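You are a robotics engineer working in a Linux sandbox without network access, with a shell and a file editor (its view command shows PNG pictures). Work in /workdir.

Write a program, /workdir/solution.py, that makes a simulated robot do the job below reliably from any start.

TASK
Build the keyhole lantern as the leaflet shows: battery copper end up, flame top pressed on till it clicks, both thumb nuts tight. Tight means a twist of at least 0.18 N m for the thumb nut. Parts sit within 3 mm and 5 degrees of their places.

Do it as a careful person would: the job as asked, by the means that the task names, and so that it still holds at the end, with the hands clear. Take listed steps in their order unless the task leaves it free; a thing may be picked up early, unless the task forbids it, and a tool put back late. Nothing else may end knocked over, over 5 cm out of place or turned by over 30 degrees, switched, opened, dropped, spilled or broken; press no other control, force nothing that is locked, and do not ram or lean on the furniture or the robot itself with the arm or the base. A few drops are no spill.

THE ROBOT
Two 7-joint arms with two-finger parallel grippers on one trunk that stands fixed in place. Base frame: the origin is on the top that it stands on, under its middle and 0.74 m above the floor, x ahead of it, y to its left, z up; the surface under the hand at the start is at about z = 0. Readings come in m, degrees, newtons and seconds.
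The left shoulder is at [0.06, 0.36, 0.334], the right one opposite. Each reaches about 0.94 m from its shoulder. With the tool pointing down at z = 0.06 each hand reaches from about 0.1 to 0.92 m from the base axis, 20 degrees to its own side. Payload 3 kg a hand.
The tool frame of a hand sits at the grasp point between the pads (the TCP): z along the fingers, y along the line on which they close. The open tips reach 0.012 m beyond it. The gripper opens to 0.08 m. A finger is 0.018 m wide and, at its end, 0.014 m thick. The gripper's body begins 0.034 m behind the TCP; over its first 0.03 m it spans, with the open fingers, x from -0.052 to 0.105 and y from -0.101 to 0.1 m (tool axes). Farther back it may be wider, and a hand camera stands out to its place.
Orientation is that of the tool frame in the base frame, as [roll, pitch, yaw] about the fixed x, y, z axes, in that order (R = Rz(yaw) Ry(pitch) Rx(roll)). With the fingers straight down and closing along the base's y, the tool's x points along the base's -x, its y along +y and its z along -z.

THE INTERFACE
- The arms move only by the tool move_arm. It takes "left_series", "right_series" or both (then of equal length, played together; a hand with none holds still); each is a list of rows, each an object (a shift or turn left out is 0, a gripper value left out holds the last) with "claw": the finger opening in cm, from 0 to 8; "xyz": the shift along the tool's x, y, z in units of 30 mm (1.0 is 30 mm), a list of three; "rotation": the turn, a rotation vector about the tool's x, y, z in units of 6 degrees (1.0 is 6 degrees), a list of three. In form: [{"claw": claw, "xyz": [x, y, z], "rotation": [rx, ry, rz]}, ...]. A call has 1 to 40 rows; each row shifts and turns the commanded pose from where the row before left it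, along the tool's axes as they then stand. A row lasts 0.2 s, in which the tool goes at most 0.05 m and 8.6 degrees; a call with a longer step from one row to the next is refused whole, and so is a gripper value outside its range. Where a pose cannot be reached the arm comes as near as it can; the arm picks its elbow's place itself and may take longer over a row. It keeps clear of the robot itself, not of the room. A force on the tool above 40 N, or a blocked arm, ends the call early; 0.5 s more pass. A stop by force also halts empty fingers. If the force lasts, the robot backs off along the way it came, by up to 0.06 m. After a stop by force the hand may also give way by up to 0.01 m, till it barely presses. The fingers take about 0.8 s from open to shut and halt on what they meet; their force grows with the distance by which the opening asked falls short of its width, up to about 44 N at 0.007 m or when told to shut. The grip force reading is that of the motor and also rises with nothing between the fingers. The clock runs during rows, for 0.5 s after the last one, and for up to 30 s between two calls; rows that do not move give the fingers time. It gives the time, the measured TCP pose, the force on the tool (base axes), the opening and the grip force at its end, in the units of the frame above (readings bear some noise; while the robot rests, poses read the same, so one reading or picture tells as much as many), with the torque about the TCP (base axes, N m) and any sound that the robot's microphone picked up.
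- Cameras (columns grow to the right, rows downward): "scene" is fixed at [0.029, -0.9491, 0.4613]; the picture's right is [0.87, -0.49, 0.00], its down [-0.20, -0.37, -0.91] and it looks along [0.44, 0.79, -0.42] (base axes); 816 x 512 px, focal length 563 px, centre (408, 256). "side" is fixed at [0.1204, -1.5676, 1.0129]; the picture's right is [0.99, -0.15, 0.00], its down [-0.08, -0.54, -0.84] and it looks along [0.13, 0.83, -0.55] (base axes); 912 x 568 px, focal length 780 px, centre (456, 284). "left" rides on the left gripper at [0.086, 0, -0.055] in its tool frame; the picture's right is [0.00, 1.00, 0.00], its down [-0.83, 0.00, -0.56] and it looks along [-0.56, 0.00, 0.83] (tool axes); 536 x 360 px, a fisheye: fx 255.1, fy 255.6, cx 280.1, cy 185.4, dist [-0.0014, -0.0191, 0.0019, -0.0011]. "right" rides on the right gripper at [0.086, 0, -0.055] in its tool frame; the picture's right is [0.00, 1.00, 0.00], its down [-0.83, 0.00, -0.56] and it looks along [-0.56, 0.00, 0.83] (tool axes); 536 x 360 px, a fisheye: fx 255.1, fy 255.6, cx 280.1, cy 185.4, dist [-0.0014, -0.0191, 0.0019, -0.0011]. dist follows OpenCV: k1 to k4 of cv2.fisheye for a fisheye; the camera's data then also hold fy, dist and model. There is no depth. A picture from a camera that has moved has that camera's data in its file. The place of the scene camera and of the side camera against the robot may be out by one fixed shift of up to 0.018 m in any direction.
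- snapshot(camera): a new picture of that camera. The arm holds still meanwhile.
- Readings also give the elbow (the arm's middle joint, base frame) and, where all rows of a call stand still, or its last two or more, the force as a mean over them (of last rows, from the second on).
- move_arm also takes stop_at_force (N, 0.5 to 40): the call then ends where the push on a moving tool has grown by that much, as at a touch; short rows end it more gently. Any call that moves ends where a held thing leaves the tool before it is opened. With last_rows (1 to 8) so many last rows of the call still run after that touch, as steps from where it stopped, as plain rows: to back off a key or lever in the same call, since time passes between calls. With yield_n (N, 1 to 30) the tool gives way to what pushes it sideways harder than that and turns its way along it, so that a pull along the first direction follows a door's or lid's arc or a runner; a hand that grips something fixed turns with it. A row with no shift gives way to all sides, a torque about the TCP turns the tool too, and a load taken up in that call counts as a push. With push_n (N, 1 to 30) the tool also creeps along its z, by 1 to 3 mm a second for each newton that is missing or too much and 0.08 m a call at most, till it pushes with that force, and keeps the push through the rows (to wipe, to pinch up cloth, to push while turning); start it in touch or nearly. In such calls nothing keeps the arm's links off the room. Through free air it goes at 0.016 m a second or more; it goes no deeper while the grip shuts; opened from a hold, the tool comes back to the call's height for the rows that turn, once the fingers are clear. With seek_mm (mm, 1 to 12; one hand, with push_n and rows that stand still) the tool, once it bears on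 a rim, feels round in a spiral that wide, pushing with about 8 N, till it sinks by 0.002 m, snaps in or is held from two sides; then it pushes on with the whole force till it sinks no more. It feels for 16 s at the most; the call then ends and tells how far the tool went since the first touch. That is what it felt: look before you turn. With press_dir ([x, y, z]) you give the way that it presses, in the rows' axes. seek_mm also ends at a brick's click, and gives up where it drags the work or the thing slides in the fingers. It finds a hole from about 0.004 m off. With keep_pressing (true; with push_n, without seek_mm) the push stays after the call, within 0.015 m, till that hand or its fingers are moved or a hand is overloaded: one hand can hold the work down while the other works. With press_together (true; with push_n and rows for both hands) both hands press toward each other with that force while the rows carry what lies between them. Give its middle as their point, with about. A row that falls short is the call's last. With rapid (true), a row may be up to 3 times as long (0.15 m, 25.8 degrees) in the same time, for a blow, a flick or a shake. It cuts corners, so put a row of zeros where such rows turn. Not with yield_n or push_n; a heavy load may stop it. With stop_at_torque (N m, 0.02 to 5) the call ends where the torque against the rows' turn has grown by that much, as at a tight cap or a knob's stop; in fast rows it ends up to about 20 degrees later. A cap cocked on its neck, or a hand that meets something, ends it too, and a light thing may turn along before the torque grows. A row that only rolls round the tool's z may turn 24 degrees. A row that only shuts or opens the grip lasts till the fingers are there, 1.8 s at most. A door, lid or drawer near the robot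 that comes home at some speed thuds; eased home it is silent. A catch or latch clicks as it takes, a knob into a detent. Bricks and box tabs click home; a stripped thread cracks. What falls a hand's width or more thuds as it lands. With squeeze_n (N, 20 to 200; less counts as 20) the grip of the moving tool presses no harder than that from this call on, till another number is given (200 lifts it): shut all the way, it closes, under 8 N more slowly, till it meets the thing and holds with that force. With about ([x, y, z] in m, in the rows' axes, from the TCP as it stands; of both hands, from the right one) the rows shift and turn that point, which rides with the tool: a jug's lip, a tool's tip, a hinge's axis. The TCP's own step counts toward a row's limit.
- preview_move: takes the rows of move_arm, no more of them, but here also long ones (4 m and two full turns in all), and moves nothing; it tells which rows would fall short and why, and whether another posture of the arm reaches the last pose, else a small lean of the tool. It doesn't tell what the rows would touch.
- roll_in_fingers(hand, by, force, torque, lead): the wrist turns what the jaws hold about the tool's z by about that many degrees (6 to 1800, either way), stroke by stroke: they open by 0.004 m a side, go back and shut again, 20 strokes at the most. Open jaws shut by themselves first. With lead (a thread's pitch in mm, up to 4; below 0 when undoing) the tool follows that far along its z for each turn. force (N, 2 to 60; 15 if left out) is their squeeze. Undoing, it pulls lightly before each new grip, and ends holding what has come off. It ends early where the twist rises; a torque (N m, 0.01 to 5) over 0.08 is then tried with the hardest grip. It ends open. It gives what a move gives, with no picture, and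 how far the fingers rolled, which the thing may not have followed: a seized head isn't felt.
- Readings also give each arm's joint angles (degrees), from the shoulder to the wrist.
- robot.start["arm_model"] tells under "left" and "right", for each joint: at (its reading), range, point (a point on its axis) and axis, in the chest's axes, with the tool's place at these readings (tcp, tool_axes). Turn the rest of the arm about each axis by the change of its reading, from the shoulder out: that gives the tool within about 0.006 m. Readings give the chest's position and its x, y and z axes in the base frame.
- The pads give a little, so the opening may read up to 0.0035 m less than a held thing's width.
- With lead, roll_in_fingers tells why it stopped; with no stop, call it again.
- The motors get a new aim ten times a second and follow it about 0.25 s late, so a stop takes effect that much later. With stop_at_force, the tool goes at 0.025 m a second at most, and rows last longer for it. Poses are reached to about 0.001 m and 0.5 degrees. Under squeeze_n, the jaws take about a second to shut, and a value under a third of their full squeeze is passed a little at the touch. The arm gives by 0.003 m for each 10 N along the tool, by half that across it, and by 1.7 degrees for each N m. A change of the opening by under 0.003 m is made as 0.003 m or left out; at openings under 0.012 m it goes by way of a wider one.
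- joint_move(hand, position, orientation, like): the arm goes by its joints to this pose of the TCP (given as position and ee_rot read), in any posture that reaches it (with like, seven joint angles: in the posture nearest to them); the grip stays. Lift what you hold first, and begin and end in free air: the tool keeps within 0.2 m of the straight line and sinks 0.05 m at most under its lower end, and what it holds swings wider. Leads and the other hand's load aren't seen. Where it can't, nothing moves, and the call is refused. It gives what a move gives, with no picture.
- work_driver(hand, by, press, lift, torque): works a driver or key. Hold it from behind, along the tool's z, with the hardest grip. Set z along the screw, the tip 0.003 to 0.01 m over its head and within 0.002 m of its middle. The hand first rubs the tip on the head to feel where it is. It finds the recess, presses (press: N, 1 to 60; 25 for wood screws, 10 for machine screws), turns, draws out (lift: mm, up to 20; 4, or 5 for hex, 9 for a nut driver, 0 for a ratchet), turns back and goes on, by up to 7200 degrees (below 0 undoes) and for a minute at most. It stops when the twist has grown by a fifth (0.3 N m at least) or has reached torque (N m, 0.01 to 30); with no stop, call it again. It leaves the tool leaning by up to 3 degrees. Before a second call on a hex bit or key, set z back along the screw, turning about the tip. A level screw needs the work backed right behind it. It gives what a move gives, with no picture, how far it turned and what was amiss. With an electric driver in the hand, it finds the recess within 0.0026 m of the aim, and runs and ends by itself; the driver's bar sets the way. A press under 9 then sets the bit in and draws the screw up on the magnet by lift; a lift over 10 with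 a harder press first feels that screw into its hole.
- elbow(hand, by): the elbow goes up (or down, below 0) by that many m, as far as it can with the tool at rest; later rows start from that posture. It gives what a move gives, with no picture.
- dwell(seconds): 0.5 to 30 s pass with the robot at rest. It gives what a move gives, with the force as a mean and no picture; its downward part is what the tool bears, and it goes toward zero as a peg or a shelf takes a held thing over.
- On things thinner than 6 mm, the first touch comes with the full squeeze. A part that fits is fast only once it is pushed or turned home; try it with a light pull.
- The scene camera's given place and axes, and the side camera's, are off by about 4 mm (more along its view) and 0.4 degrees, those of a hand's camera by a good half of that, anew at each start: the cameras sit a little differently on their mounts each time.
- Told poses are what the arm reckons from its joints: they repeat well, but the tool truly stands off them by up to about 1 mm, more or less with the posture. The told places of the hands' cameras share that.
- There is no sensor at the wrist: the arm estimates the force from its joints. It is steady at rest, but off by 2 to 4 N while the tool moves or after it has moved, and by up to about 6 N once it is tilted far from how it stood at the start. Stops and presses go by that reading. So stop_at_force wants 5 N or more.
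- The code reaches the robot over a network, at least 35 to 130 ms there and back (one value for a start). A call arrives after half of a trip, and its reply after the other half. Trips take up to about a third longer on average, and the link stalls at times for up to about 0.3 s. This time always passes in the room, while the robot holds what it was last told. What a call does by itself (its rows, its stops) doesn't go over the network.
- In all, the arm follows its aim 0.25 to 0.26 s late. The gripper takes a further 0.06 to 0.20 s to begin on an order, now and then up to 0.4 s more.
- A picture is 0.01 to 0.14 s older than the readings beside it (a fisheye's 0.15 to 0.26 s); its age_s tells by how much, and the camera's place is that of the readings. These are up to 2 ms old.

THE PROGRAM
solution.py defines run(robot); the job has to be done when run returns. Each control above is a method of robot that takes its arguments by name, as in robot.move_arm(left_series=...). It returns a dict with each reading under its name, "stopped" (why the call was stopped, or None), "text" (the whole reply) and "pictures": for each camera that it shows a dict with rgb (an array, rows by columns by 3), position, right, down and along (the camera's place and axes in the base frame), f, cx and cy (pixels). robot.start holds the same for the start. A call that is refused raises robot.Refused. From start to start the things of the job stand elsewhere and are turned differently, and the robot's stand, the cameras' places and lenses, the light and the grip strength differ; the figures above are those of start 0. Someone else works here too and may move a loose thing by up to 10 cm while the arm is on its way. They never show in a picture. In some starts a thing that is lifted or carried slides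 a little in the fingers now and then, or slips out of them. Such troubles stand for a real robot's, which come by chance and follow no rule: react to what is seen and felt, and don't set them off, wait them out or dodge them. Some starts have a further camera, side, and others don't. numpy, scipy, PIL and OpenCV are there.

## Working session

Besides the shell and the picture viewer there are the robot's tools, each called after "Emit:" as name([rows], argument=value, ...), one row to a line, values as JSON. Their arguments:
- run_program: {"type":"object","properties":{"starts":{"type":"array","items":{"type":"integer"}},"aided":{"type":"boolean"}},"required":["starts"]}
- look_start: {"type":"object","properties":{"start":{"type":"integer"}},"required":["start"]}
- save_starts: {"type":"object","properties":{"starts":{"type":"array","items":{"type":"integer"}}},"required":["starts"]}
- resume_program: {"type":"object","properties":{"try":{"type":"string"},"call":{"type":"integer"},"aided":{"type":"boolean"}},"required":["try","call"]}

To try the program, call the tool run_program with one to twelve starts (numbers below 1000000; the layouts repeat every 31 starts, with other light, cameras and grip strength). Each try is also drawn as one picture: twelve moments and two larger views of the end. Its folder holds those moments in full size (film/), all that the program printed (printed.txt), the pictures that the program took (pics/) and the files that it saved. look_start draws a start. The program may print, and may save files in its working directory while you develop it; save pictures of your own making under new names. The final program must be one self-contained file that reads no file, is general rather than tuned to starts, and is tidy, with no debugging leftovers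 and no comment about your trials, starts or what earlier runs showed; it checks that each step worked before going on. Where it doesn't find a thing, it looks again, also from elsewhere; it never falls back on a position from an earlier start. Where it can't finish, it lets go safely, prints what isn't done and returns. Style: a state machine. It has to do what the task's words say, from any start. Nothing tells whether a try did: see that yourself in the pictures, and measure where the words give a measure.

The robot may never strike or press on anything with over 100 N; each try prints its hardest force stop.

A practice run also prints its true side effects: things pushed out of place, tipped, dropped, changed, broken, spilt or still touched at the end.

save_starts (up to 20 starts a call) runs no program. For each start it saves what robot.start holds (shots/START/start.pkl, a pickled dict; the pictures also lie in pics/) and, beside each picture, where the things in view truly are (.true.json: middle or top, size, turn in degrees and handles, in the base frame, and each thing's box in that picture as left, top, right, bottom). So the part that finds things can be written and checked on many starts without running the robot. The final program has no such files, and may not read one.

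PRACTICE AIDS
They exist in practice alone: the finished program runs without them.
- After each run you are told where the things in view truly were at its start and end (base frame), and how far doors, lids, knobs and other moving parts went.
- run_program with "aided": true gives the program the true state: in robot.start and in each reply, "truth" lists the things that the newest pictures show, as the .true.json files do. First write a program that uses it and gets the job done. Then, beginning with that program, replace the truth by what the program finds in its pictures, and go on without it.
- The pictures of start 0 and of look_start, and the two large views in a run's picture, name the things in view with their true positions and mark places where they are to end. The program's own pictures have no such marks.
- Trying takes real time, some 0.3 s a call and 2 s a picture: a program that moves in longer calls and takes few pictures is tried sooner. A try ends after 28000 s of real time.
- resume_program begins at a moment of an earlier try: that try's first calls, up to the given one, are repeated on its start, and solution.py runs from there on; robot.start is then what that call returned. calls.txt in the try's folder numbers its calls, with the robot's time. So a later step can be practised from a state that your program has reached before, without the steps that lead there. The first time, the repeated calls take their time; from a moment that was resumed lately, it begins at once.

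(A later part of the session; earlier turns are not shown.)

Emit:
run_program(starts=[18,19,20,22,23,24,25,26,27,28,29,30])

```text
start 18: the program crashed; ended at 55 s after 42 calls; force stops 0; side effects: none; picture: runs/041_start18/film.png
truly, at the start (base frame, m): grooved post middle [0.275, 0.279, 0.084], turned -77.0 degrees; lantern panel middle [0.284, 0.139, 0.072], turned -77.0 degrees; grooved post middle [0.353, 0.297, 0.084], turned -77.0 degrees; lantern panel middle [0.325, 0.148, 0.072], turned -77.0 degrees; grooved post middle [0.288, 0.221, 0.084], turned -77.0 degrees; lantern panel middle [0.366, 0.158, 0.072], turned -77.0 degrees; grooved post middle [0.366, 0.239, 0.084], turned -77.0 degrees; lantern panel middle [0.406, 0.167, 0.072], turned -77.0 degrees; candle dish middle [0.324, -0.428, 0.008], turned 0.0 degrees; candle body middle [0.368, -0.521, 0.021], turned 16.0 degrees; battery middle [0.262, -0.257, 0.025], turned -85.0 degrees; amber tube middle [0.576, -0.358, 0.049], turned -109.0 degrees; lantern roof middle [0.398, -0.272, 0.015], turned -173.0 degrees; lantern handle middle [0.385, -0.041, 0.027], turned -74.0 degrees; flame top middle [0.139, -0.482, 0.02], turned 91.0 degrees; thumb nut middle [0.105, -0.2, 0.009], turned 105.0 degrees
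truly, at the end (base frame, m): grooved post middle [0.275, 0.279, 0.084], turned -77.0 degrees; lantern panel middle [0.284, 0.139, 0.072], turned -77.0 degrees; grooved post middle [0.353, 0.297, 0.084], turned -77.0 degrees; lantern panel middle [0.325, 0.148, 0.072], turned -77.0 degrees; grooved post middle [0.288, 0.221, 0.084], turned -77.0 degrees; lantern panel middle [0.366, 0.158, 0.072], turned -77.0 degrees; grooved post middle [0.366, 0.239, 0.084], turned -77.0 degrees; lantern panel middle [0.406, 0.167, 0.072], turned -77.0 degrees; candle dish middle [0.324, -0.428, 0.008], turned 0.0 degrees; candle body middle [0.368, -0.521, 0.021], turned 16.0 degrees; battery middle [0.262, -0.257, 0.025], turned -85.0 degrees; amber tube middle [0.576, -0.358, 0.049], turned -109.0 degrees; lantern roof middle [0.398, -0.272, 0.015], turned -173.0 degrees; lantern handle middle [0.385, -0.041, 0.027], turned -74.0 degrees; flame top middle [0.139, -0.482, 0.02], turned 91.0 degrees; thumb nut middle [0.105, -0.2, 0.009], turned 105.0 degrees
Traceback (most recent call last):
  File "solution.py", line 2370, in run
    Builder(robot).run()
    ~~~~~~~~~~~~~~~~~~^^
  File "solution.py", line 1925, in run
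    state = getattr(self, state.name.lower())()
  File "solution.py", line 2003, in survey
    self.world.take_stock(views, self.step)
    ~~~~~~~~~~~~~~~~~~~~~^^^^^^^^^^^^^^^^^^
  File "solution.py", line 1209, in take_stock
    while self.missing(kind) and (thing := self.search(kind, overhead, step)):
                                           ~~~~~~~~~~~^^^^^^^^^^^^^^^^^^^^^^
  File "solution.py", line 1134, in search
    upright, *fallen = kind.stances
    ^^^^^^^^^^^^^^^^
ValueError: not enough values to unpack (expected at least 1, got 0)

start 19: the program crashed; ended at 56 s after 42 calls; force stops 0; side effects: none; picture: runs/041_start19/film.png
truly, at the start (base frame, m): grooved post middle [0.467, 0.515, 0.084], turned -104.0 degrees; lantern panel middle [0.412, 0.385, 0.072], turned -104.0 degrees; grooved post middle [0.544, 0.496, 0.084], turned -104.0 degrees; lantern panel middle [0.453, 0.375, 0.072], turned -104.0 degrees; grooved post middle [0.453, 0.456, 0.084], turned -104.0 degrees; lantern panel middle [0.493, 0.365, 0.072], turned -104.0 degrees; grooved post middle [0.53, 0.438, 0.084], turned -104.0 degrees; lantern panel middle [0.534, 0.355, 0.072], turned -104.0 degrees; candle dish middle [0.304, 0.004, 0.008], turned 65.0 degrees; candle body middle [0.256, -0.137, 0.021], turned -62.0 degrees; battery middle [0.283, -0.22, 0.025], turned -12.0 degrees; amber tube middle [0.244, -0.286, 0.049], turned -172.0 degrees; lantern roof middle [0.421, -0.064, 0.015], turned -101.0 degrees; lantern handle middle [0.498, 0.15, 0.027], turned -106.0 degrees; flame top middle [0.171, -0.212, 0.02], turned 51.0 degrees; thumb nut middle [0.213, 0.067, 0.009], turned 76.0 degrees
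truly, at the end (base frame, m): grooved post middle [0.467, 0.515, 0.084], turned -104.0 degrees; lantern panel middle [0.412, 0.385, 0.072], turned -104.0 degrees; grooved post middle [0.544, 0.496, 0.084], turned -104.0 degrees; lantern panel middle [0.453, 0.375, 0.072], turned -104.0 degrees; grooved post middle [0.453, 0.456, 0.084], turned -104.0 degrees; lantern panel middle [0.493, 0.365, 0.072], turned -104.0 degrees; grooved post middle [0.53, 0.438, 0.084], turned -104.0 degrees; lantern panel middle [0.534, 0.355, 0.072], turned -104.0 degrees; candle dish middle [0.304, 0.004, 0.008], turned 65.0 degrees; candle body middle [0.256, -0.137, 0.021], turned -62.0 degrees; battery middle [0.283, -0.22, 0.025], turned -12.0 degrees; amber tube middle [0.244, -0.286, 0.049], turned -172.0 degrees; lantern roof middle [0.421, -0.064, 0.015], turned -101.0 degrees; lantern handle middle [0.498, 0.15, 0.027], turned -106.0 degrees; flame top middle [0.171, -0.212, 0.02], turned 51.0 degrees; thumb nut middle [0.213, 0.067, 0.009], turned 76.0 degrees
Traceback (most recent call last):
  File "solution.py", line 2370, in run
    Builder(robot).run()
    ~~~~~~~~~~~~~~~~~~^^
  File "solution.py", line 1925, in run
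    state = getattr(self, state.name.lower())()
  File "solution.py", line 2003, in survey
    self.world.take_stock(views, self.step)
    ~~~~~~~~~~~~~~~~~~~~~^^^^^^^^^^^^^^^^^^
  File "solution.py", line 1209, in take_stock
    while self.missing(kind) and (thing := self.search(kind, overhead, step)):
                                           ~~~~~~~~~~~^^^^^^^^^^^^^^^^^^^^^^
  File "solution.py", line 1134, in search
    upright, *fallen = kind.stances
    ^^^^^^^^^^^^^^^^
ValueError: not enough values to unpack (expected at least 1, got 0)

start 20: the program crashed; ended at 56 s after 42 calls; force stops 0; side effects: none; picture: runs/041_start20/film.png
truly, at the start (base frame, m): grooved post middle [0.282, 0.37, 0.084], turned -77.0 degrees; lantern panel middle [0.29, 0.23, 0.072], turned -77.0 degrees; grooved post middle [0.36, 0.388, 0.084], turned -77.0 degrees; lantern panel middle [0.331, 0.239, 0.072], turned -77.0 degrees; grooved post middle [0.295, 0.312, 0.084], turned -77.0 degrees; lantern panel middle [0.372, 0.248, 0.072], turned -77.0 degrees; grooved post middle [0.373, 0.33, 0.084], turned -77.0 degrees; lantern panel middle [0.413, 0.258, 0.072], turned -77.0 degrees; candle dish middle [0.072, -0.09, 0.008], turned -46.0 degrees; candle body middle [0.301, -0.417, 0.021], turned 67.0 degrees; battery middle [0.305, -0.281, 0.025], turned -76.0 degrees; amber tube middle [0.158, -0.248, 0.049], turned -46.0 degrees; lantern roof middle [0.579, -0.374, 0.015], turned 117.0 degrees; lantern handle middle [0.41, 0.022, 0.027], turned 97.0 degrees; flame top middle [0.332, -0.165, 0.02], turned -45.0 degrees; thumb nut middle [0.414, -0.183, 0.009], turned 44.0 degrees
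truly, at the end (base frame, m): grooved post middle [0.282, 0.37, 0.084], turned -77.0 degrees; lantern panel middle [0.29, 0.23, 0.072], turned -77.0 degrees; grooved post middle [0.36, 0.388, 0.084], turned -77.0 degrees; lantern panel middle [0.331, 0.239, 0.072], turned -77.0 degrees; grooved post middle [0.295, 0.312, 0.084], turned -77.0 degrees; lantern panel middle [0.372, 0.248, 0.072], turned -77.0 degrees; grooved post middle [0.373, 0.33, 0.084], turned -77.0 degrees; lantern panel middle [0.413, 0.258, 0.072], turned -77.0 degrees; candle dish middle [0.072, -0.09, 0.008], turned -46.0 degrees; candle body middle [0.301, -0.417, 0.021], turned 67.0 degrees; battery middle [0.305, -0.281, 0.025], turned -76.0 degrees; amber tube middle [0.158, -0.248, 0.049], turned -46.0 degrees; lantern roof middle [0.579, -0.374, 0.015], turned 117.0 degrees; lantern handle middle [0.41, 0.022, 0.027], turned 97.0 degrees; flame top middle [0.332, -0.165, 0.02], turned -45.0 degrees; thumb nut middle [0.414, -0.183, 0.009], turned 44.0 degrees
Traceback (most recent call last):
  File "solution.py", line 2370, in run
    Builder(robot).run()
    ~~~~~~~~~~~~~~~~~~^^
  File "solution.py", line 1925, in run
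    state = getattr(self, state.name.lower())()
  File "solution.py", line 2003, in survey
    self.world.take_stock(views, self.step)
    ~~~~~~~~~~~~~~~~~~~~~^^^^^^^^^^^^^^^^^^
  File "solution.py", line 1209, in take_stock
    while self.missing(kind) and (thing := self.search(kind, overhead, step)):
                                           ~~~~~~~~~~~^^^^^^^^^^^^^^^^^^^^^^
  File "solution.py", line 1134, in search
    upright, *fallen = kind.stances
    ^^^^^^^^^^^^^^^^
ValueError: not enough values to unpack (expected at least 1, got 0)

start 22: the program crashed; ended at 54 s after 42 calls; force stops 0; side effects: none; picture: runs/041_start22/film.png
truly, at the start (base frame, m): grooved post middle [0.364, 0.568, 0.084], turned -87.0 degrees; lantern panel middle [0.349, 0.428, 0.072], turned -87.0 degrees; grooved post middle [0.443, 0.573, 0.084], turned -87.0 degrees; lantern panel middle [0.391, 0.43, 0.072], turned -87.0 degrees; grooved post middle [0.367, 0.508, 0.084], turned -87.0 degrees; lantern panel middle [0.433, 0.433, 0.072], turned -87.0 degrees; grooved post middle [0.447, 0.513, 0.084], turned -87.0 degrees; lantern panel middle [0.474, 0.435, 0.072], turned -87.0 degrees; candle dish middle [0.215, 0.061, 0.008], turned 61.0 degrees; candle body middle [0.113, -0.195, 0.021], turned 73.0 degrees; battery middle [0.073, 0.077, 0.025], turned 71.0 degrees; amber tube middle [0.431, 0.06, 0.049], turned 36.0 degrees; lantern roof middle [0.39, -0.142, 0.015], turned 60.0 degrees; lantern handle middle [0.409, 0.238, 0.027], turned 86.0 degrees; flame top middle [0.131, -0.091, 0.02], turned 106.0 degrees; thumb nut middle [0.291, 0.025, 0.009], turned -154.0 degrees
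truly, at the end (base frame, m): grooved post middle [0.364, 0.568, 0.084], turned -87.0 degrees; lantern panel middle [0.349, 0.428, 0.072], turned -87.0 degrees; grooved post middle [0.443, 0.573, 0.084], turned -87.0 degrees; lantern panel middle [0.391, 0.43, 0.072], turned -87.0 degrees; grooved post middle [0.367, 0.508, 0.084], turned -87.0 degrees; lantern panel middle [0.433, 0.433, 0.072], turned -87.0 degrees; grooved post middle [0.447, 0.513, 0.084], turned -87.0 degrees; lantern panel middle [0.474, 0.435, 0.072], turned -87.0 degrees; candle dish middle [0.215, 0.061, 0.008], turned 61.0 degrees; candle body middle [0.113, -0.195, 0.021], turned 73.0 degrees; battery middle [0.073, 0.077, 0.025], turned 71.0 degrees; amber tube middle [0.431, 0.06, 0.049], turned 36.0 degrees; lantern roof middle [0.39, -0.142, 0.015], turned 60.0 degrees; lantern handle middle [0.409, 0.238, 0.027], turned 86.0 degrees; flame top middle [0.131, -0.091, 0.02], turned 106.0 degrees; thumb nut middle [0.291, 0.025, 0.009], turned -154.0 degrees
Traceback (most recent call last):
  File "solution.py", line 2370, in run
    Builder(robot).run()
    ~~~~~~~~~~~~~~~~~~^^
  File "solution.py", line 1925, in run
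    state = getattr(self, state.name.lower())()
  File "solution.py", line 2003, in survey
    self.world.take_stock(views, self.step)
    ~~~~~~~~~~~~~~~~~~~~~^^^^^^^^^^^^^^^^^^
  File "solution.py", line 1209, in take_stock
    while self.missing(kind) and (thing := self.search(kind, overhead, step)):
                                           ~~~~~~~~~~~^^^^^^^^^^^^^^^^^^^^^^
  File "solution.py", line 1134, in search
    upright, *fallen = kind.stances
    ^^^^^^^^^^^^^^^^
ValueError: not enough values to unpack (expected at least 1, got 0)

start 23: the program crashed; ended at 57 s after 42 calls; force stops 0; side effects: none; picture: runs/041_start23/film.png
truly, at the start (base frame, m): grooved post middle [0.407, 0.308, 0.084], turned -90.0 degrees; lantern panel middle [0.385, 0.169, 0.072], turned -90.0 degrees; grooved post middle [0.487, 0.308, 0.084], turned -90.0 degrees; lantern panel middle [0.427, 0.169, 0.072], turned -90.0 degrees; grooved post middle [0.407, 0.248, 0.084], turned -90.0 degrees; lantern panel middle [0.469, 0.169, 0.072], turned -90.0 degrees; grooved post middle [0.487, 0.248, 0.084], turned -90.0 degrees; lantern panel middle [0.511, 0.169, 0.072], turned -90.0 degrees; candle dish middle [0.132, -0.06, 0.008], turned -179.0 degrees; candle body middle [0.327, -0.362, 0.021], turned 133.0 degrees; battery middle [0.272, -0.219, 0.025], turned -38.0 degrees; amber tube middle [0.275, -0.471, 0.049], turned -146.0 degrees; lantern roof middle [0.453, -0.241, 0.015], turned -94.0 degrees; lantern handle middle [0.475, -0.007, 0.027], turned -120.0 degrees; flame top middle [0.209, -0.155, 0.02], turned -173.0 degrees; thumb nut middle [0.349, -0.273, 0.009], turned 177.0 degrees
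truly, at the end (base frame, m): grooved post middle [0.407, 0.308, 0.084], turned -90.0 degrees; lantern panel middle [0.385, 0.169, 0.072], turned -90.0 degrees; grooved post middle [0.487, 0.308, 0.084], turned -90.0 degrees; lantern panel middle [0.427, 0.169, 0.072], turned -90.0 degrees; grooved post middle [0.407, 0.248, 0.084], turned -90.0 degrees; lantern panel middle [0.469, 0.169, 0.072], turned -90.0 degrees; grooved post middle [0.487, 0.248, 0.084], turned -90.0 degrees; lantern panel middle [0.511, 0.169, 0.072], turned -90.0 degrees; candle dish middle [0.132, -0.06, 0.008], turned -179.0 degrees; candle body middle [0.327, -0.362, 0.021], turned 133.0 degrees; battery middle [0.272, -0.219, 0.025], turned -38.0 degrees; amber tube middle [0.275, -0.471, 0.049], turned -146.0 degrees; lantern roof middle [0.453, -0.241, 0.015], turned -94.0 degrees; lantern handle middle [0.475, -0.007, 0.027], turned -120.0 degrees; flame top middle [0.209, -0.155, 0.02], turned -173.0 degrees; thumb nut middle [0.349, -0.273, 0.009], turned 177.0 degrees
Traceback (most recent call last):
  File "solution.py", line 2370, in run
    Builder(robot).run()
    ~~~~~~~~~~~~~~~~~~^^
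  File "solution.py", line 1925, in run
    state = getattr(self, state.name.lower())()
  File "solution.py", line 2003, in survey
    self.world.take_stock(views, self.step)
    ~~~~~~~~~~~~~~~~~~~~~^^^^^^^^^^^^^^^^^^
  File "solution.py", line 1209, in take_stock
    while self.missing(kind) and (thing := self.search(kind, overhead, step)):
                                           ~~~~~~~~~~~^^^^^^^^^^^^^^^^^^^^^^
  File "solution.py", line 1134, in search
    upright, *fallen = kind.stances
    ^^^^^^^^^^^^^^^^
ValueError: not enough values to unpack (expected at least 1, got 0)

start 24: the program crashed; ended at 55 s after 42 calls; force stops 0; side effects: none; picture: runs/041_start24/film.png
truly, at the start (base frame, m): grooved post middle [0.46, 0.501, 0.084], turned -101.0 degrees; lantern panel middle [0.411, 0.369, 0.072], turned -101.0 degrees; grooved post middle [0.539, 0.486, 0.084], turned -101.0 degrees; lantern panel middle [0.452, 0.361, 0.072], turned -101.0 degrees; grooved post middle [0.449, 0.443, 0.084], turned -101.0 degrees; lantern panel middle [0.493, 0.353, 0.072], turned -101.0 degrees; grooved post middle [0.527, 0.427, 0.084], turned -101.0 degrees; lantern panel middle [0.535, 0.345, 0.072], turned -101.0 degrees; candle dish middle [0.37, -0.056, 0.008], turned 24.0 degrees; candle body middle [0.187, 0.223, 0.021], turned 63.0 degrees; battery middle [0.3, 0.044, 0.025], turned 37.0 degrees; amber tube middle [0.2, 0.147, 0.049], turned -125.0 degrees; lantern roof middle [0.497, -0.189, 0.015], turned -101.0 degrees; lantern handle middle [0.48, 0.15, 0.027], turned -121.0 degrees; flame top middle [0.252, -0.186, 0.02], turned 17.0 degrees; thumb nut middle [0.092, 0.179, 0.009], turned -41.0 degrees
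truly, at the end (base frame, m): grooved post middle [0.46, 0.501, 0.084], turned -101.0 degrees; lantern panel middle [0.411, 0.369, 0.072], turned -101.0 degrees; grooved post middle [0.539, 0.486, 0.084], turned -101.0 degrees; lantern panel middle [0.452, 0.361, 0.072], turned -101.0 degrees; grooved post middle [0.449, 0.443, 0.084], turned -101.0 degrees; lantern panel middle [0.493, 0.353, 0.072], turned -101.0 degrees; grooved post middle [0.527, 0.427, 0.084], turned -101.0 degrees; lantern panel middle [0.535, 0.345, 0.072], turned -101.0 degrees; candle dish middle [0.37, -0.056, 0.008], turned 24.0 degrees; candle body middle [0.187, 0.223, 0.021], turned 63.0 degrees; battery middle [0.3, 0.044, 0.025], turned 37.0 degrees; amber tube middle [0.2, 0.147, 0.049], turned -125.0 degrees; lantern roof middle [0.497, -0.189, 0.015], turned -101.0 degrees; lantern handle middle [0.48, 0.15, 0.027], turned -121.0 degrees; flame top middle [0.252, -0.186, 0.02], turned 17.0 degrees; thumb nut middle [0.092, 0.179, 0.009], turned -41.0 degrees
Traceback (most recent call last):
  File "solution.py", line 2370, in run
    Builder(robot).run()
    ~~~~~~~~~~~~~~~~~~^^
  File "solution.py", line 1925, in run
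    state = getattr(self, state.name.lower())()
  File "solution.py", line 2003, in survey
    self.world.take_stock(views, self.step)
    ~~~~~~~~~~~~~~~~~~~~~^^^^^^^^^^^^^^^^^^
  File "solution.py", line 1209, in take_stock
    while self.missing(kind) and (thing := self.search(kind, overhead, step)):
                                           ~~~~~~~~~~~^^^^^^^^^^^^^^^^^^^^^^
  File "solution.py", line 1134, in search
    upright, *fallen = kind.stances
    ^^^^^^^^^^^^^^^^
ValueError: not enough values to unpack (expected at least 1, got 0)

start 25: the program crashed; ended at 54 s after 42 calls; force stops 0; side effects: none; picture: runs/041_start25/film.png
truly, at the start (base frame, m): grooved post middle [0.34, 0.318, 0.084], turned -77.0 degrees; lantern panel middle [0.35, 0.178, 0.072], turned -77.0 degrees; grooved post middle [0.418, 0.337, 0.084], turned -77.0 degrees; lantern panel middle [0.39, 0.187, 0.072], turned -77.0 degrees; grooved post middle [0.354, 0.26, 0.084], turned -77.0 degrees; lantern panel middle [0.431, 0.197, 0.072], turned -77.0 degrees; grooved post middle [0.432, 0.278, 0.084], turned -77.0 degrees; lantern panel middle [0.472, 0.207, 0.072], turned -77.0 degrees; candle dish middle [0.136, -0.222, 0.008], turned 47.0 degrees; candle body middle [0.254, -0.215, 0.021], turned 161.0 degrees; battery middle [0.53, -0.239, 0.025], turned 95.0 degrees; amber tube middle [0.191, -0.391, 0.049], turned 79.0 degrees; lantern roof middle [0.472, -0.392, 0.015], turned -67.0 degrees; lantern handle middle [0.464, 0.015, 0.027], turned -70.0 degrees; flame top middle [0.361, -0.21, 0.02], turned -121.0 degrees; thumb nut middle [0.494, -0.112, 0.009], turned 128.0 degrees
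truly, at the end (base frame, m): grooved post middle [0.34, 0.318, 0.084], turned -77.0 degrees; lantern panel middle [0.35, 0.178, 0.072], turned -77.0 degrees; grooved post middle [0.418, 0.337, 0.084], turned -77.0 degrees; lantern panel middle [0.39, 0.187, 0.072], turned -77.0 degrees; grooved post middle [0.354, 0.26, 0.084], turned -77.0 degrees; lantern panel middle [0.431, 0.197, 0.072], turned -77.0 degrees; grooved post middle [0.432, 0.278, 0.084], turned -77.0 degrees; lantern panel middle [0.472, 0.207, 0.072], turned -77.0 degrees; candle dish middle [0.136, -0.222, 0.008], turned 47.0 degrees; candle body middle [0.254, -0.215, 0.021], turned 161.0 degrees; battery middle [0.53, -0.239, 0.025], turned 95.0 degrees; amber tube middle [0.191, -0.391, 0.049], turned 79.0 degrees; lantern roof middle [0.472, -0.392, 0.015], turned -67.0 degrees; lantern handle middle [0.464, 0.015, 0.027], turned -70.0 degrees; flame top middle [0.361, -0.21, 0.02], turned -121.0 degrees; thumb nut middle [0.494, -0.112, 0.009], turned 128.0 degrees
Traceback (most recent call last):
  File "solution.py", line 2370, in run
    Builder(robot).run()
    ~~~~~~~~~~~~~~~~~~^^
  File "solution.py", line 1925, in run
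    state = getattr(self, state.name.lower())()
  File "solution.py", line 2003, in survey
    self.world.take_stock(views, self.step)
    ~~~~~~~~~~~~~~~~~~~~~^^^^^^^^^^^^^^^^^^
  File "solution.py", line 1209, in take_stock
    while self.missing(kind) and (thing := self.search(kind, overhead, step)):
                                           ~~~~~~~~~~~^^^^^^^^^^^^^^^^^^^^^^
  File "solution.py", line 1134, in search
    upright, *fallen = kind.stances
    ^^^^^^^^^^^^^^^^
ValueError: not enough values to unpack (expected at least 1, got 0)

start 26: the program crashed; ended at 56 s after 42 calls; force stops 0; side effects: none; picture: runs/041_start26/film.png
truly, at the start (base frame, m): grooved post middle [0.361, 0.37, 0.084], turned -83.0 degrees; lantern panel middle [0.356, 0.229, 0.072], turned -83.0 degrees; grooved post middle [0.44, 0.38, 0.084], turned -83.0 degrees; lantern panel middle [0.398, 0.235, 0.072], turned -83.0 degrees; grooved post middle [0.369, 0.311, 0.084], turned -83.0 degrees; lantern panel middle [0.439, 0.24, 0.072], turned -83.0 degrees; grooved post middle [0.448, 0.321, 0.084], turned -83.0 degrees; lantern panel middle [0.481, 0.245, 0.072], turned -83.0 degrees; candle dish middle [0.259, -0.146, 0.008], turned -63.0 degrees; candle body middle [0.197, 0.008, 0.021], turned 7.0 degrees; battery middle [0.318, -0.425, 0.025], turned 57.0 degrees; amber tube middle [0.124, -0.172, 0.049], turned 25.0 degrees; lantern roof middle [0.432, -0.192, 0.015], turned -6.0 degrees; lantern handle middle [0.462, 0.037, 0.027], turned -95.0 degrees; flame top middle [0.39, -0.369, 0.02], turned 74.0 degrees; thumb nut middle [0.24, -0.235, 0.009], turned -31.0 degrees
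truly, at the end (base frame, m): grooved post middle [0.361, 0.37, 0.084], turned -83.0 degrees; lantern panel middle [0.356, 0.229, 0.072], turned -83.0 degrees; grooved post middle [0.44, 0.38, 0.084], turned -83.0 degrees; lantern panel middle [0.398, 0.235, 0.072], turned -83.0 degrees; grooved post middle [0.369, 0.311, 0.084], turned -83.0 degrees; lantern panel middle [0.439, 0.24, 0.072], turned -83.0 degrees; grooved post middle [0.448, 0.321, 0.084], turned -83.0 degrees; lantern panel middle [0.481, 0.245, 0.072], turned -83.0 degrees; candle dish middle [0.259, -0.146, 0.008], turned -63.0 degrees; candle body middle [0.197, 0.008, 0.021], turned 7.0 degrees; battery middle [0.318, -0.425, 0.025], turned 57.0 degrees; amber tube middle [0.124, -0.172, 0.049], turned 25.0 degrees; lantern roof middle [0.432, -0.192, 0.015], turned -6.0 degrees; lantern handle middle [0.462, 0.037, 0.027], turned -95.0 degrees; flame top middle [0.39, -0.369, 0.02], turned 74.0 degrees; thumb nut middle [0.24, -0.235, 0.009], turned -31.0 degrees
Traceback (most recent call last):
  File "solution.py", line 2370, in run
    Builder(robot).run()
    ~~~~~~~~~~~~~~~~~~^^
  File "solution.py", line 1925, in run
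    state = getattr(self, state.name.lower())()
  File "solution.py", line 2003, in survey
    self.world.take_stock(views, self.step)
    ~~~~~~~~~~~~~~~~~~~~~^^^^^^^^^^^^^^^^^^
  File "solution.py", line 1209, in take_stock
    while self.missing(kind) and (thing := self.search(kind, overhead, step)):
                                           ~~~~~~~~~~~^^^^^^^^^^^^^^^^^^^^^^
  File "solution.py", line 1134, in search
    upright, *fallen = kind.stances
    ^^^^^^^^^^^^^^^^
ValueError: not enough values to unpack (expected at least 1, got 0)

start 27: the program crashed; ended at 59 s after 42 calls; force stops 0; side effects: none; picture: runs/041_start27/film.png
truly, at the start (base frame, m): grooved post middle [0.49, 0.486, 0.084], turned -105.0 degrees; lantern panel middle [0.433, 0.358, 0.072], turned -105.0 degrees; grooved post middle [0.568, 0.466, 0.084], turned -105.0 degrees; lantern panel middle [0.473, 0.347, 0.072], turned -105.0 degrees; grooved post middle [0.475, 0.428, 0.084], turned -105.0 degrees; lantern panel middle [0.514, 0.336, 0.072], turned -105.0 degrees; grooved post middle [0.552, 0.408, 0.084], turned -105.0 degrees; lantern panel middle [0.555, 0.326, 0.072], turned -105.0 degrees; candle dish middle [0.289, 0.006, 0.008], turned -1.0 degrees; candle body middle [0.294, -0.128, 0.021], turned 155.0 degrees; battery middle [0.295, -0.194, 0.025], turned -132.0 degrees; amber tube middle [0.191, 0.089, 0.049], turned 127.0 degrees; lantern roof middle [0.412, -0.114, 0.015], turned -99.0 degrees; lantern handle middle [0.495, 0.11, 0.027], turned -106.0 degrees; flame top middle [0.101, -0.031, 0.02], turned 87.0 degrees; thumb nut middle [0.232, -0.103, 0.009], turned -70.0 degrees
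truly, at the end (base frame, m): grooved post middle [0.49, 0.486, 0.084], turned -105.0 degrees; lantern panel middle [0.433, 0.358, 0.072], turned -105.0 degrees; grooved post middle [0.568, 0.466, 0.084], turned -105.0 degrees; lantern panel middle [0.473, 0.347, 0.072], turned -105.0 degrees; grooved post middle [0.475, 0.428, 0.084], turned -105.0 degrees; lantern panel middle [0.514, 0.336, 0.072], turned -105.0 degrees; grooved post middle [0.552, 0.408, 0.084], turned -105.0 degrees; lantern panel middle [0.555, 0.326, 0.072], turned -105.0 degrees; candle dish middle [0.289, 0.006, 0.008], turned -1.0 degrees; candle body middle [0.294, -0.128, 0.021], turned 155.0 degrees; battery middle [0.295, -0.194, 0.025], turned -132.0 degrees; amber tube middle [0.191, 0.089, 0.049], turned 127.0 degrees; lantern roof middle [0.412, -0.114, 0.015], turned -99.0 degrees; lantern handle middle [0.495, 0.11, 0.027], turned -106.0 degrees; flame top middle [0.101, -0.031, 0.02], turned 87.0 degrees; thumb nut middle [0.232, -0.103, 0.009], turned -70.0 degrees
Traceback (most recent call last):
  File "solution.py", line 2370, in run
    Builder(robot).run()
    ~~~~~~~~~~~~~~~~~~^^
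  File "solution.py", line 1925, in run
    state = getattr(self, state.name.lower())()
  File "solution.py", line 2003, in survey
    self.world.take_stock(views, self.step)
    ~~~~~~~~~~~~~~~~~~~~~^^^^^^^^^^^^^^^^^^
  File "solution.py", line 1209, in take_stock
    while self.missing(kind) and (thing := self.search(kind, overhead, step)):
                                           ~~~~~~~~~~~^^^^^^^^^^^^^^^^^^^^^^
  File "solution.py", line 1134, in search
    upright, *fallen = kind.stances
    ^^^^^^^^^^^^^^^^
ValueError: not enough values to unpack (expected at least 1, got 0)

start 28: the program crashed; ended at 55 s after 42 calls; force stops 0; side effects: none; picture: runs/041_start28/film.png
truly, at the start (base frame, m): grooved post middle [0.316, 0.509, 0.084], turned -84.0 degrees; lantern panel middle [0.309, 0.368, 0.072], turned -84.0 degrees; grooved post middle [0.396, 0.518, 0.084], turned -84.0 degrees; lantern panel middle [0.351, 0.373, 0.072], turned -84.0 degrees; grooved post middle [0.323, 0.449, 0.084], turned -84.0 degrees; lantern panel middle [0.392, 0.378, 0.072], turned -84.0 degrees; grooved post middle [0.402, 0.458, 0.084], turned -84.0 degrees; lantern panel middle [0.434, 0.382, 0.072], turned -84.0 degrees; candle dish middle [0.021, -0.156, 0.008], turned 151.0 degrees; candle body middle [0.302, -0.359, 0.021], turned -62.0 degrees; battery middle [0.182, 0.1, 0.025], turned 1.0 degrees; amber tube middle [0.276, -0.023, 0.049], turned 147.0 degrees; lantern roof middle [0.49, -0.217, 0.015], turned -87.0 degrees; lantern handle middle [0.408, 0.166, 0.027], turned 106.0 degrees; flame top middle [0.18, -0.014, 0.02], turned -97.0 degrees; thumb nut middle [0.354, -0.037, 0.009], turned 137.0 degrees
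truly, at the end (base frame, m): grooved post middle [0.316, 0.509, 0.084], turned -84.0 degrees; lantern panel middle [0.309, 0.368, 0.072], turned -84.0 degrees; grooved post middle [0.396, 0.518, 0.084], turned -84.0 degrees; lantern panel middle [0.351, 0.373, 0.072], turned -84.0 degrees; grooved post middle [0.323, 0.449, 0.084], turned -84.0 degrees; lantern panel middle [0.392, 0.378, 0.072], turned -84.0 degrees; grooved post middle [0.402, 0.458, 0.084], turned -84.0 degrees; lantern panel middle [0.434, 0.382, 0.072], turned -84.0 degrees; candle dish middle [0.021, -0.156, 0.008], turned 151.0 degrees; candle body middle [0.302, -0.359, 0.021], turned -62.0 degrees; battery middle [0.182, 0.1, 0.025], turned 1.0 degrees; amber tube middle [0.276, -0.023, 0.049], turned 147.0 degrees; lantern roof middle [0.49, -0.217, 0.015], turned -87.0 degrees; lantern handle middle [0.408, 0.166, 0.027], turned 106.0 degrees; flame top middle [0.18, -0.014, 0.02], turned -97.0 degrees; thumb nut middle [0.354, -0.037, 0.009], turned 137.0 degrees
Traceback (most recent call last):
  File "solution.py", line 2370, in run
    Builder(robot).run()
    ~~~~~~~~~~~~~~~~~~^^
  File "solution.py", line 1925, in run
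    state = getattr(self, state.name.lower())()
  File "solution.py", line 2003, in survey
    self.world.take_stock(views, self.step)
    ~~~~~~~~~~~~~~~~~~~~~^^^^^^^^^^^^^^^^^^
  File "solution.py", line 1209, in take_stock
    while self.missing(kind) and (thing := self.search(kind, overhead, step)):
                                           ~~~~~~~~~~~^^^^^^^^^^^^^^^^^^^^^^
  File "solution.py", line 1134, in search
    upright, *fallen = kind.stances
    ^^^^^^^^^^^^^^^^
ValueError: not enough values to unpack (expected at least 1, got 0)

start 29: the program crashed; ended at 58 s after 42 calls; force stops 0; side effects: none; picture: runs/041_start29/film.png
truly, at the start (base frame, m): grooved post middle [0.446, 0.457, 0.084], turned -104.0 degrees; lantern panel middle [0.39, 0.327, 0.072], turned -104.0 degrees; grooved post middle [0.524, 0.437, 0.084], turned -104.0 degrees; lantern panel middle [0.431, 0.317, 0.072], turned -104.0 degrees; grooved post middle [0.432, 0.398, 0.084], turned -104.0 degrees; lantern panel middle [0.472, 0.307, 0.072], turned -104.0 degrees; grooved post middle [0.509, 0.379, 0.084], turned -104.0 degrees; lantern panel middle [0.512, 0.297, 0.072], turned -104.0 degrees; candle dish middle [0.11, -0.106, 0.008], turned 114.0 degrees; candle body middle [0.02, -0.231, 0.021], turned -63.0 degrees; battery middle [0.361, -0.344, 0.025], turned 158.0 degrees; amber tube middle [0.165, 0.095, 0.049], turned 17.0 degrees; lantern roof middle [0.4, -0.166, 0.015], turned -99.0 degrees; lantern handle middle [0.28, -0.148, 0.027], turned 74.0 degrees; flame top middle [0.396, -0.425, 0.02], turned 154.0 degrees; thumb nut middle [0.181, 0.0, 0.009], turned 128.0 degrees
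truly, at the end (base frame, m): grooved post middle [0.446, 0.457, 0.084], turned -104.0 degrees; lantern panel middle [0.39, 0.327, 0.072], turned -104.0 degrees; grooved post middle [0.524, 0.437, 0.084], turned -104.0 degrees; lantern panel middle [0.431, 0.317, 0.072], turned -104.0 degrees; grooved post middle [0.432, 0.398, 0.084], turned -104.0 degrees; lantern panel middle [0.472, 0.307, 0.072], turned -104.0 degrees; grooved post middle [0.509, 0.379, 0.084], turned -104.0 degrees; lantern panel middle [0.512, 0.297, 0.072], turned -104.0 degrees; candle dish middle [0.11, -0.106, 0.008], turned 114.0 degrees; candle body middle [0.02, -0.231, 0.021], turned -63.0 degrees; battery middle [0.361, -0.344, 0.025], turned 158.0 degrees; amber tube middle [0.165, 0.095, 0.049], turned 17.0 degrees; lantern roof middle [0.4, -0.166, 0.015], turned -99.0 degrees; lantern handle middle [0.28, -0.148, 0.027], turned 74.0 degrees; flame top middle [0.396, -0.425, 0.02], turned 154.0 degrees; thumb nut middle [0.181, 0.0, 0.009], turned 128.0 degrees
Traceback (most recent call last):
  File "solution.py", line 2370, in run
    Builder(robot).run()
    ~~~~~~~~~~~~~~~~~~^^
  File "solution.py", line 1925, in run
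    state = getattr(self, state.name.lower())()
  File "solution.py", line 2003, in survey
    self.world.take_stock(views, self.step)
    ~~~~~~~~~~~~~~~~~~~~~^^^^^^^^^^^^^^^^^^
  File "solution.py", line 1209, in take_stock
    while self.missing(kind) and (thing := self.search(kind, overhead, step)):
                                           ~~~~~~~~~~~^^^^^^^^^^^^^^^^^^^^^^
  File "solution.py", line 1134, in search
    upright, *fallen = kind.stances
    ^^^^^^^^^^^^^^^^
ValueError: not enough values to unpack (expected at least 1, got 0)

start 30: the program crashed; ended at 57 s after 42 calls; force stops 0; side effects: none; picture: runs/041_start30/film.png
truly, at the start (base frame, m): grooved post middle [0.362, 0.366, 0.084], turned -85.0 degrees; lantern panel middle [0.351, 0.226, 0.072], turned -85.0 degrees; grooved post middle [0.442, 0.373, 0.084], turned -85.0 degrees; lantern panel middle [0.392, 0.229, 0.072], turned -85.0 degrees; grooved post middle [0.367, 0.306, 0.084], turned -85.0 degrees; lantern panel middle [0.434, 0.233, 0.072], turned -85.0 degrees; grooved post middle [0.447, 0.313, 0.084], turned -85.0 degrees; lantern panel middle [0.476, 0.236, 0.072], turned -85.0 degrees; candle dish middle [0.318, -0.163, 0.008], turned -178.0 degrees; candle body middle [0.479, -0.354, 0.021], turned 34.0 degrees; battery middle [0.165, 0.007, 0.025], turned -139.0 degrees; amber tube middle [0.292, -0.392, 0.049], turned -169.0 degrees; lantern roof middle [0.454, -0.172, 0.015], turned -87.0 degrees; lantern handle middle [0.476, 0.064, 0.027], turned -71.0 degrees; flame top middle [0.156, -0.196, 0.02], turned -154.0 degrees; thumb nut middle [0.372, -0.336, 0.009], turned -172.0 degrees
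truly, at the end (base frame, m): grooved post middle [0.362, 0.366, 0.084], turned -85.0 degrees; lantern panel middle [0.351, 0.226, 0.072], turned -85.0 degrees; grooved post middle [0.442, 0.373, 0.084], turned -85.0 degrees; lantern panel middle [0.392, 0.229, 0.072], turned -85.0 degrees; grooved post middle [0.367, 0.306, 0.084], turned -85.0 degrees; lantern panel middle [0.434, 0.233, 0.072], turned -85.0 degrees; grooved post middle [0.447, 0.313, 0.084], turned -85.0 degrees; lantern panel middle [0.476, 0.236, 0.072], turned -85.0 degrees; candle dish middle [0.318, -0.163, 0.008], turned -178.0 degrees; candle body middle [0.479, -0.354, 0.021], turned 34.0 degrees; battery middle [0.165, 0.007, 0.025], turned -139.0 degrees; amber tube middle [0.292, -0.392, 0.049], turned -169.0 degrees; lantern roof middle [0.454, -0.172, 0.015], turned -87.0 degrees; lantern handle middle [0.476, 0.064, 0.027], turned -71.0 degrees; flame top middle [0.156, -0.196, 0.02], turned -154.0 degrees; thumb nut middle [0.372, -0.336, 0.009], turned -172.0 degrees
Traceback (most recent call last):
  File "solution.py", line 2370, in run
    Builder(robot).run()
    ~~~~~~~~~~~~~~~~~~^^
  File "solution.py", line 1925, in run
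    state = getattr(self, state.name.lower())()
  File "solution.py", line 2003, in survey
    self.world.take_stock(views, self.step)
    ~~~~~~~~~~~~~~~~~~~~~^^^^^^^^^^^^^^^^^^
  File "solution.py", line 1209, in take_stock
    while self.missing(kind) and (thing := self.search(kind, overhead, step)):
                                           ~~~~~~~~~~~^^^^^^^^^^^^^^^^^^^^^^
  File "solution.py", line 1134, in search
    upright, *fallen = kind.stances
    ^^^^^^^^^^^^^^^^
ValueError: not enough values to unpack (expected at least 1, got 0)
```

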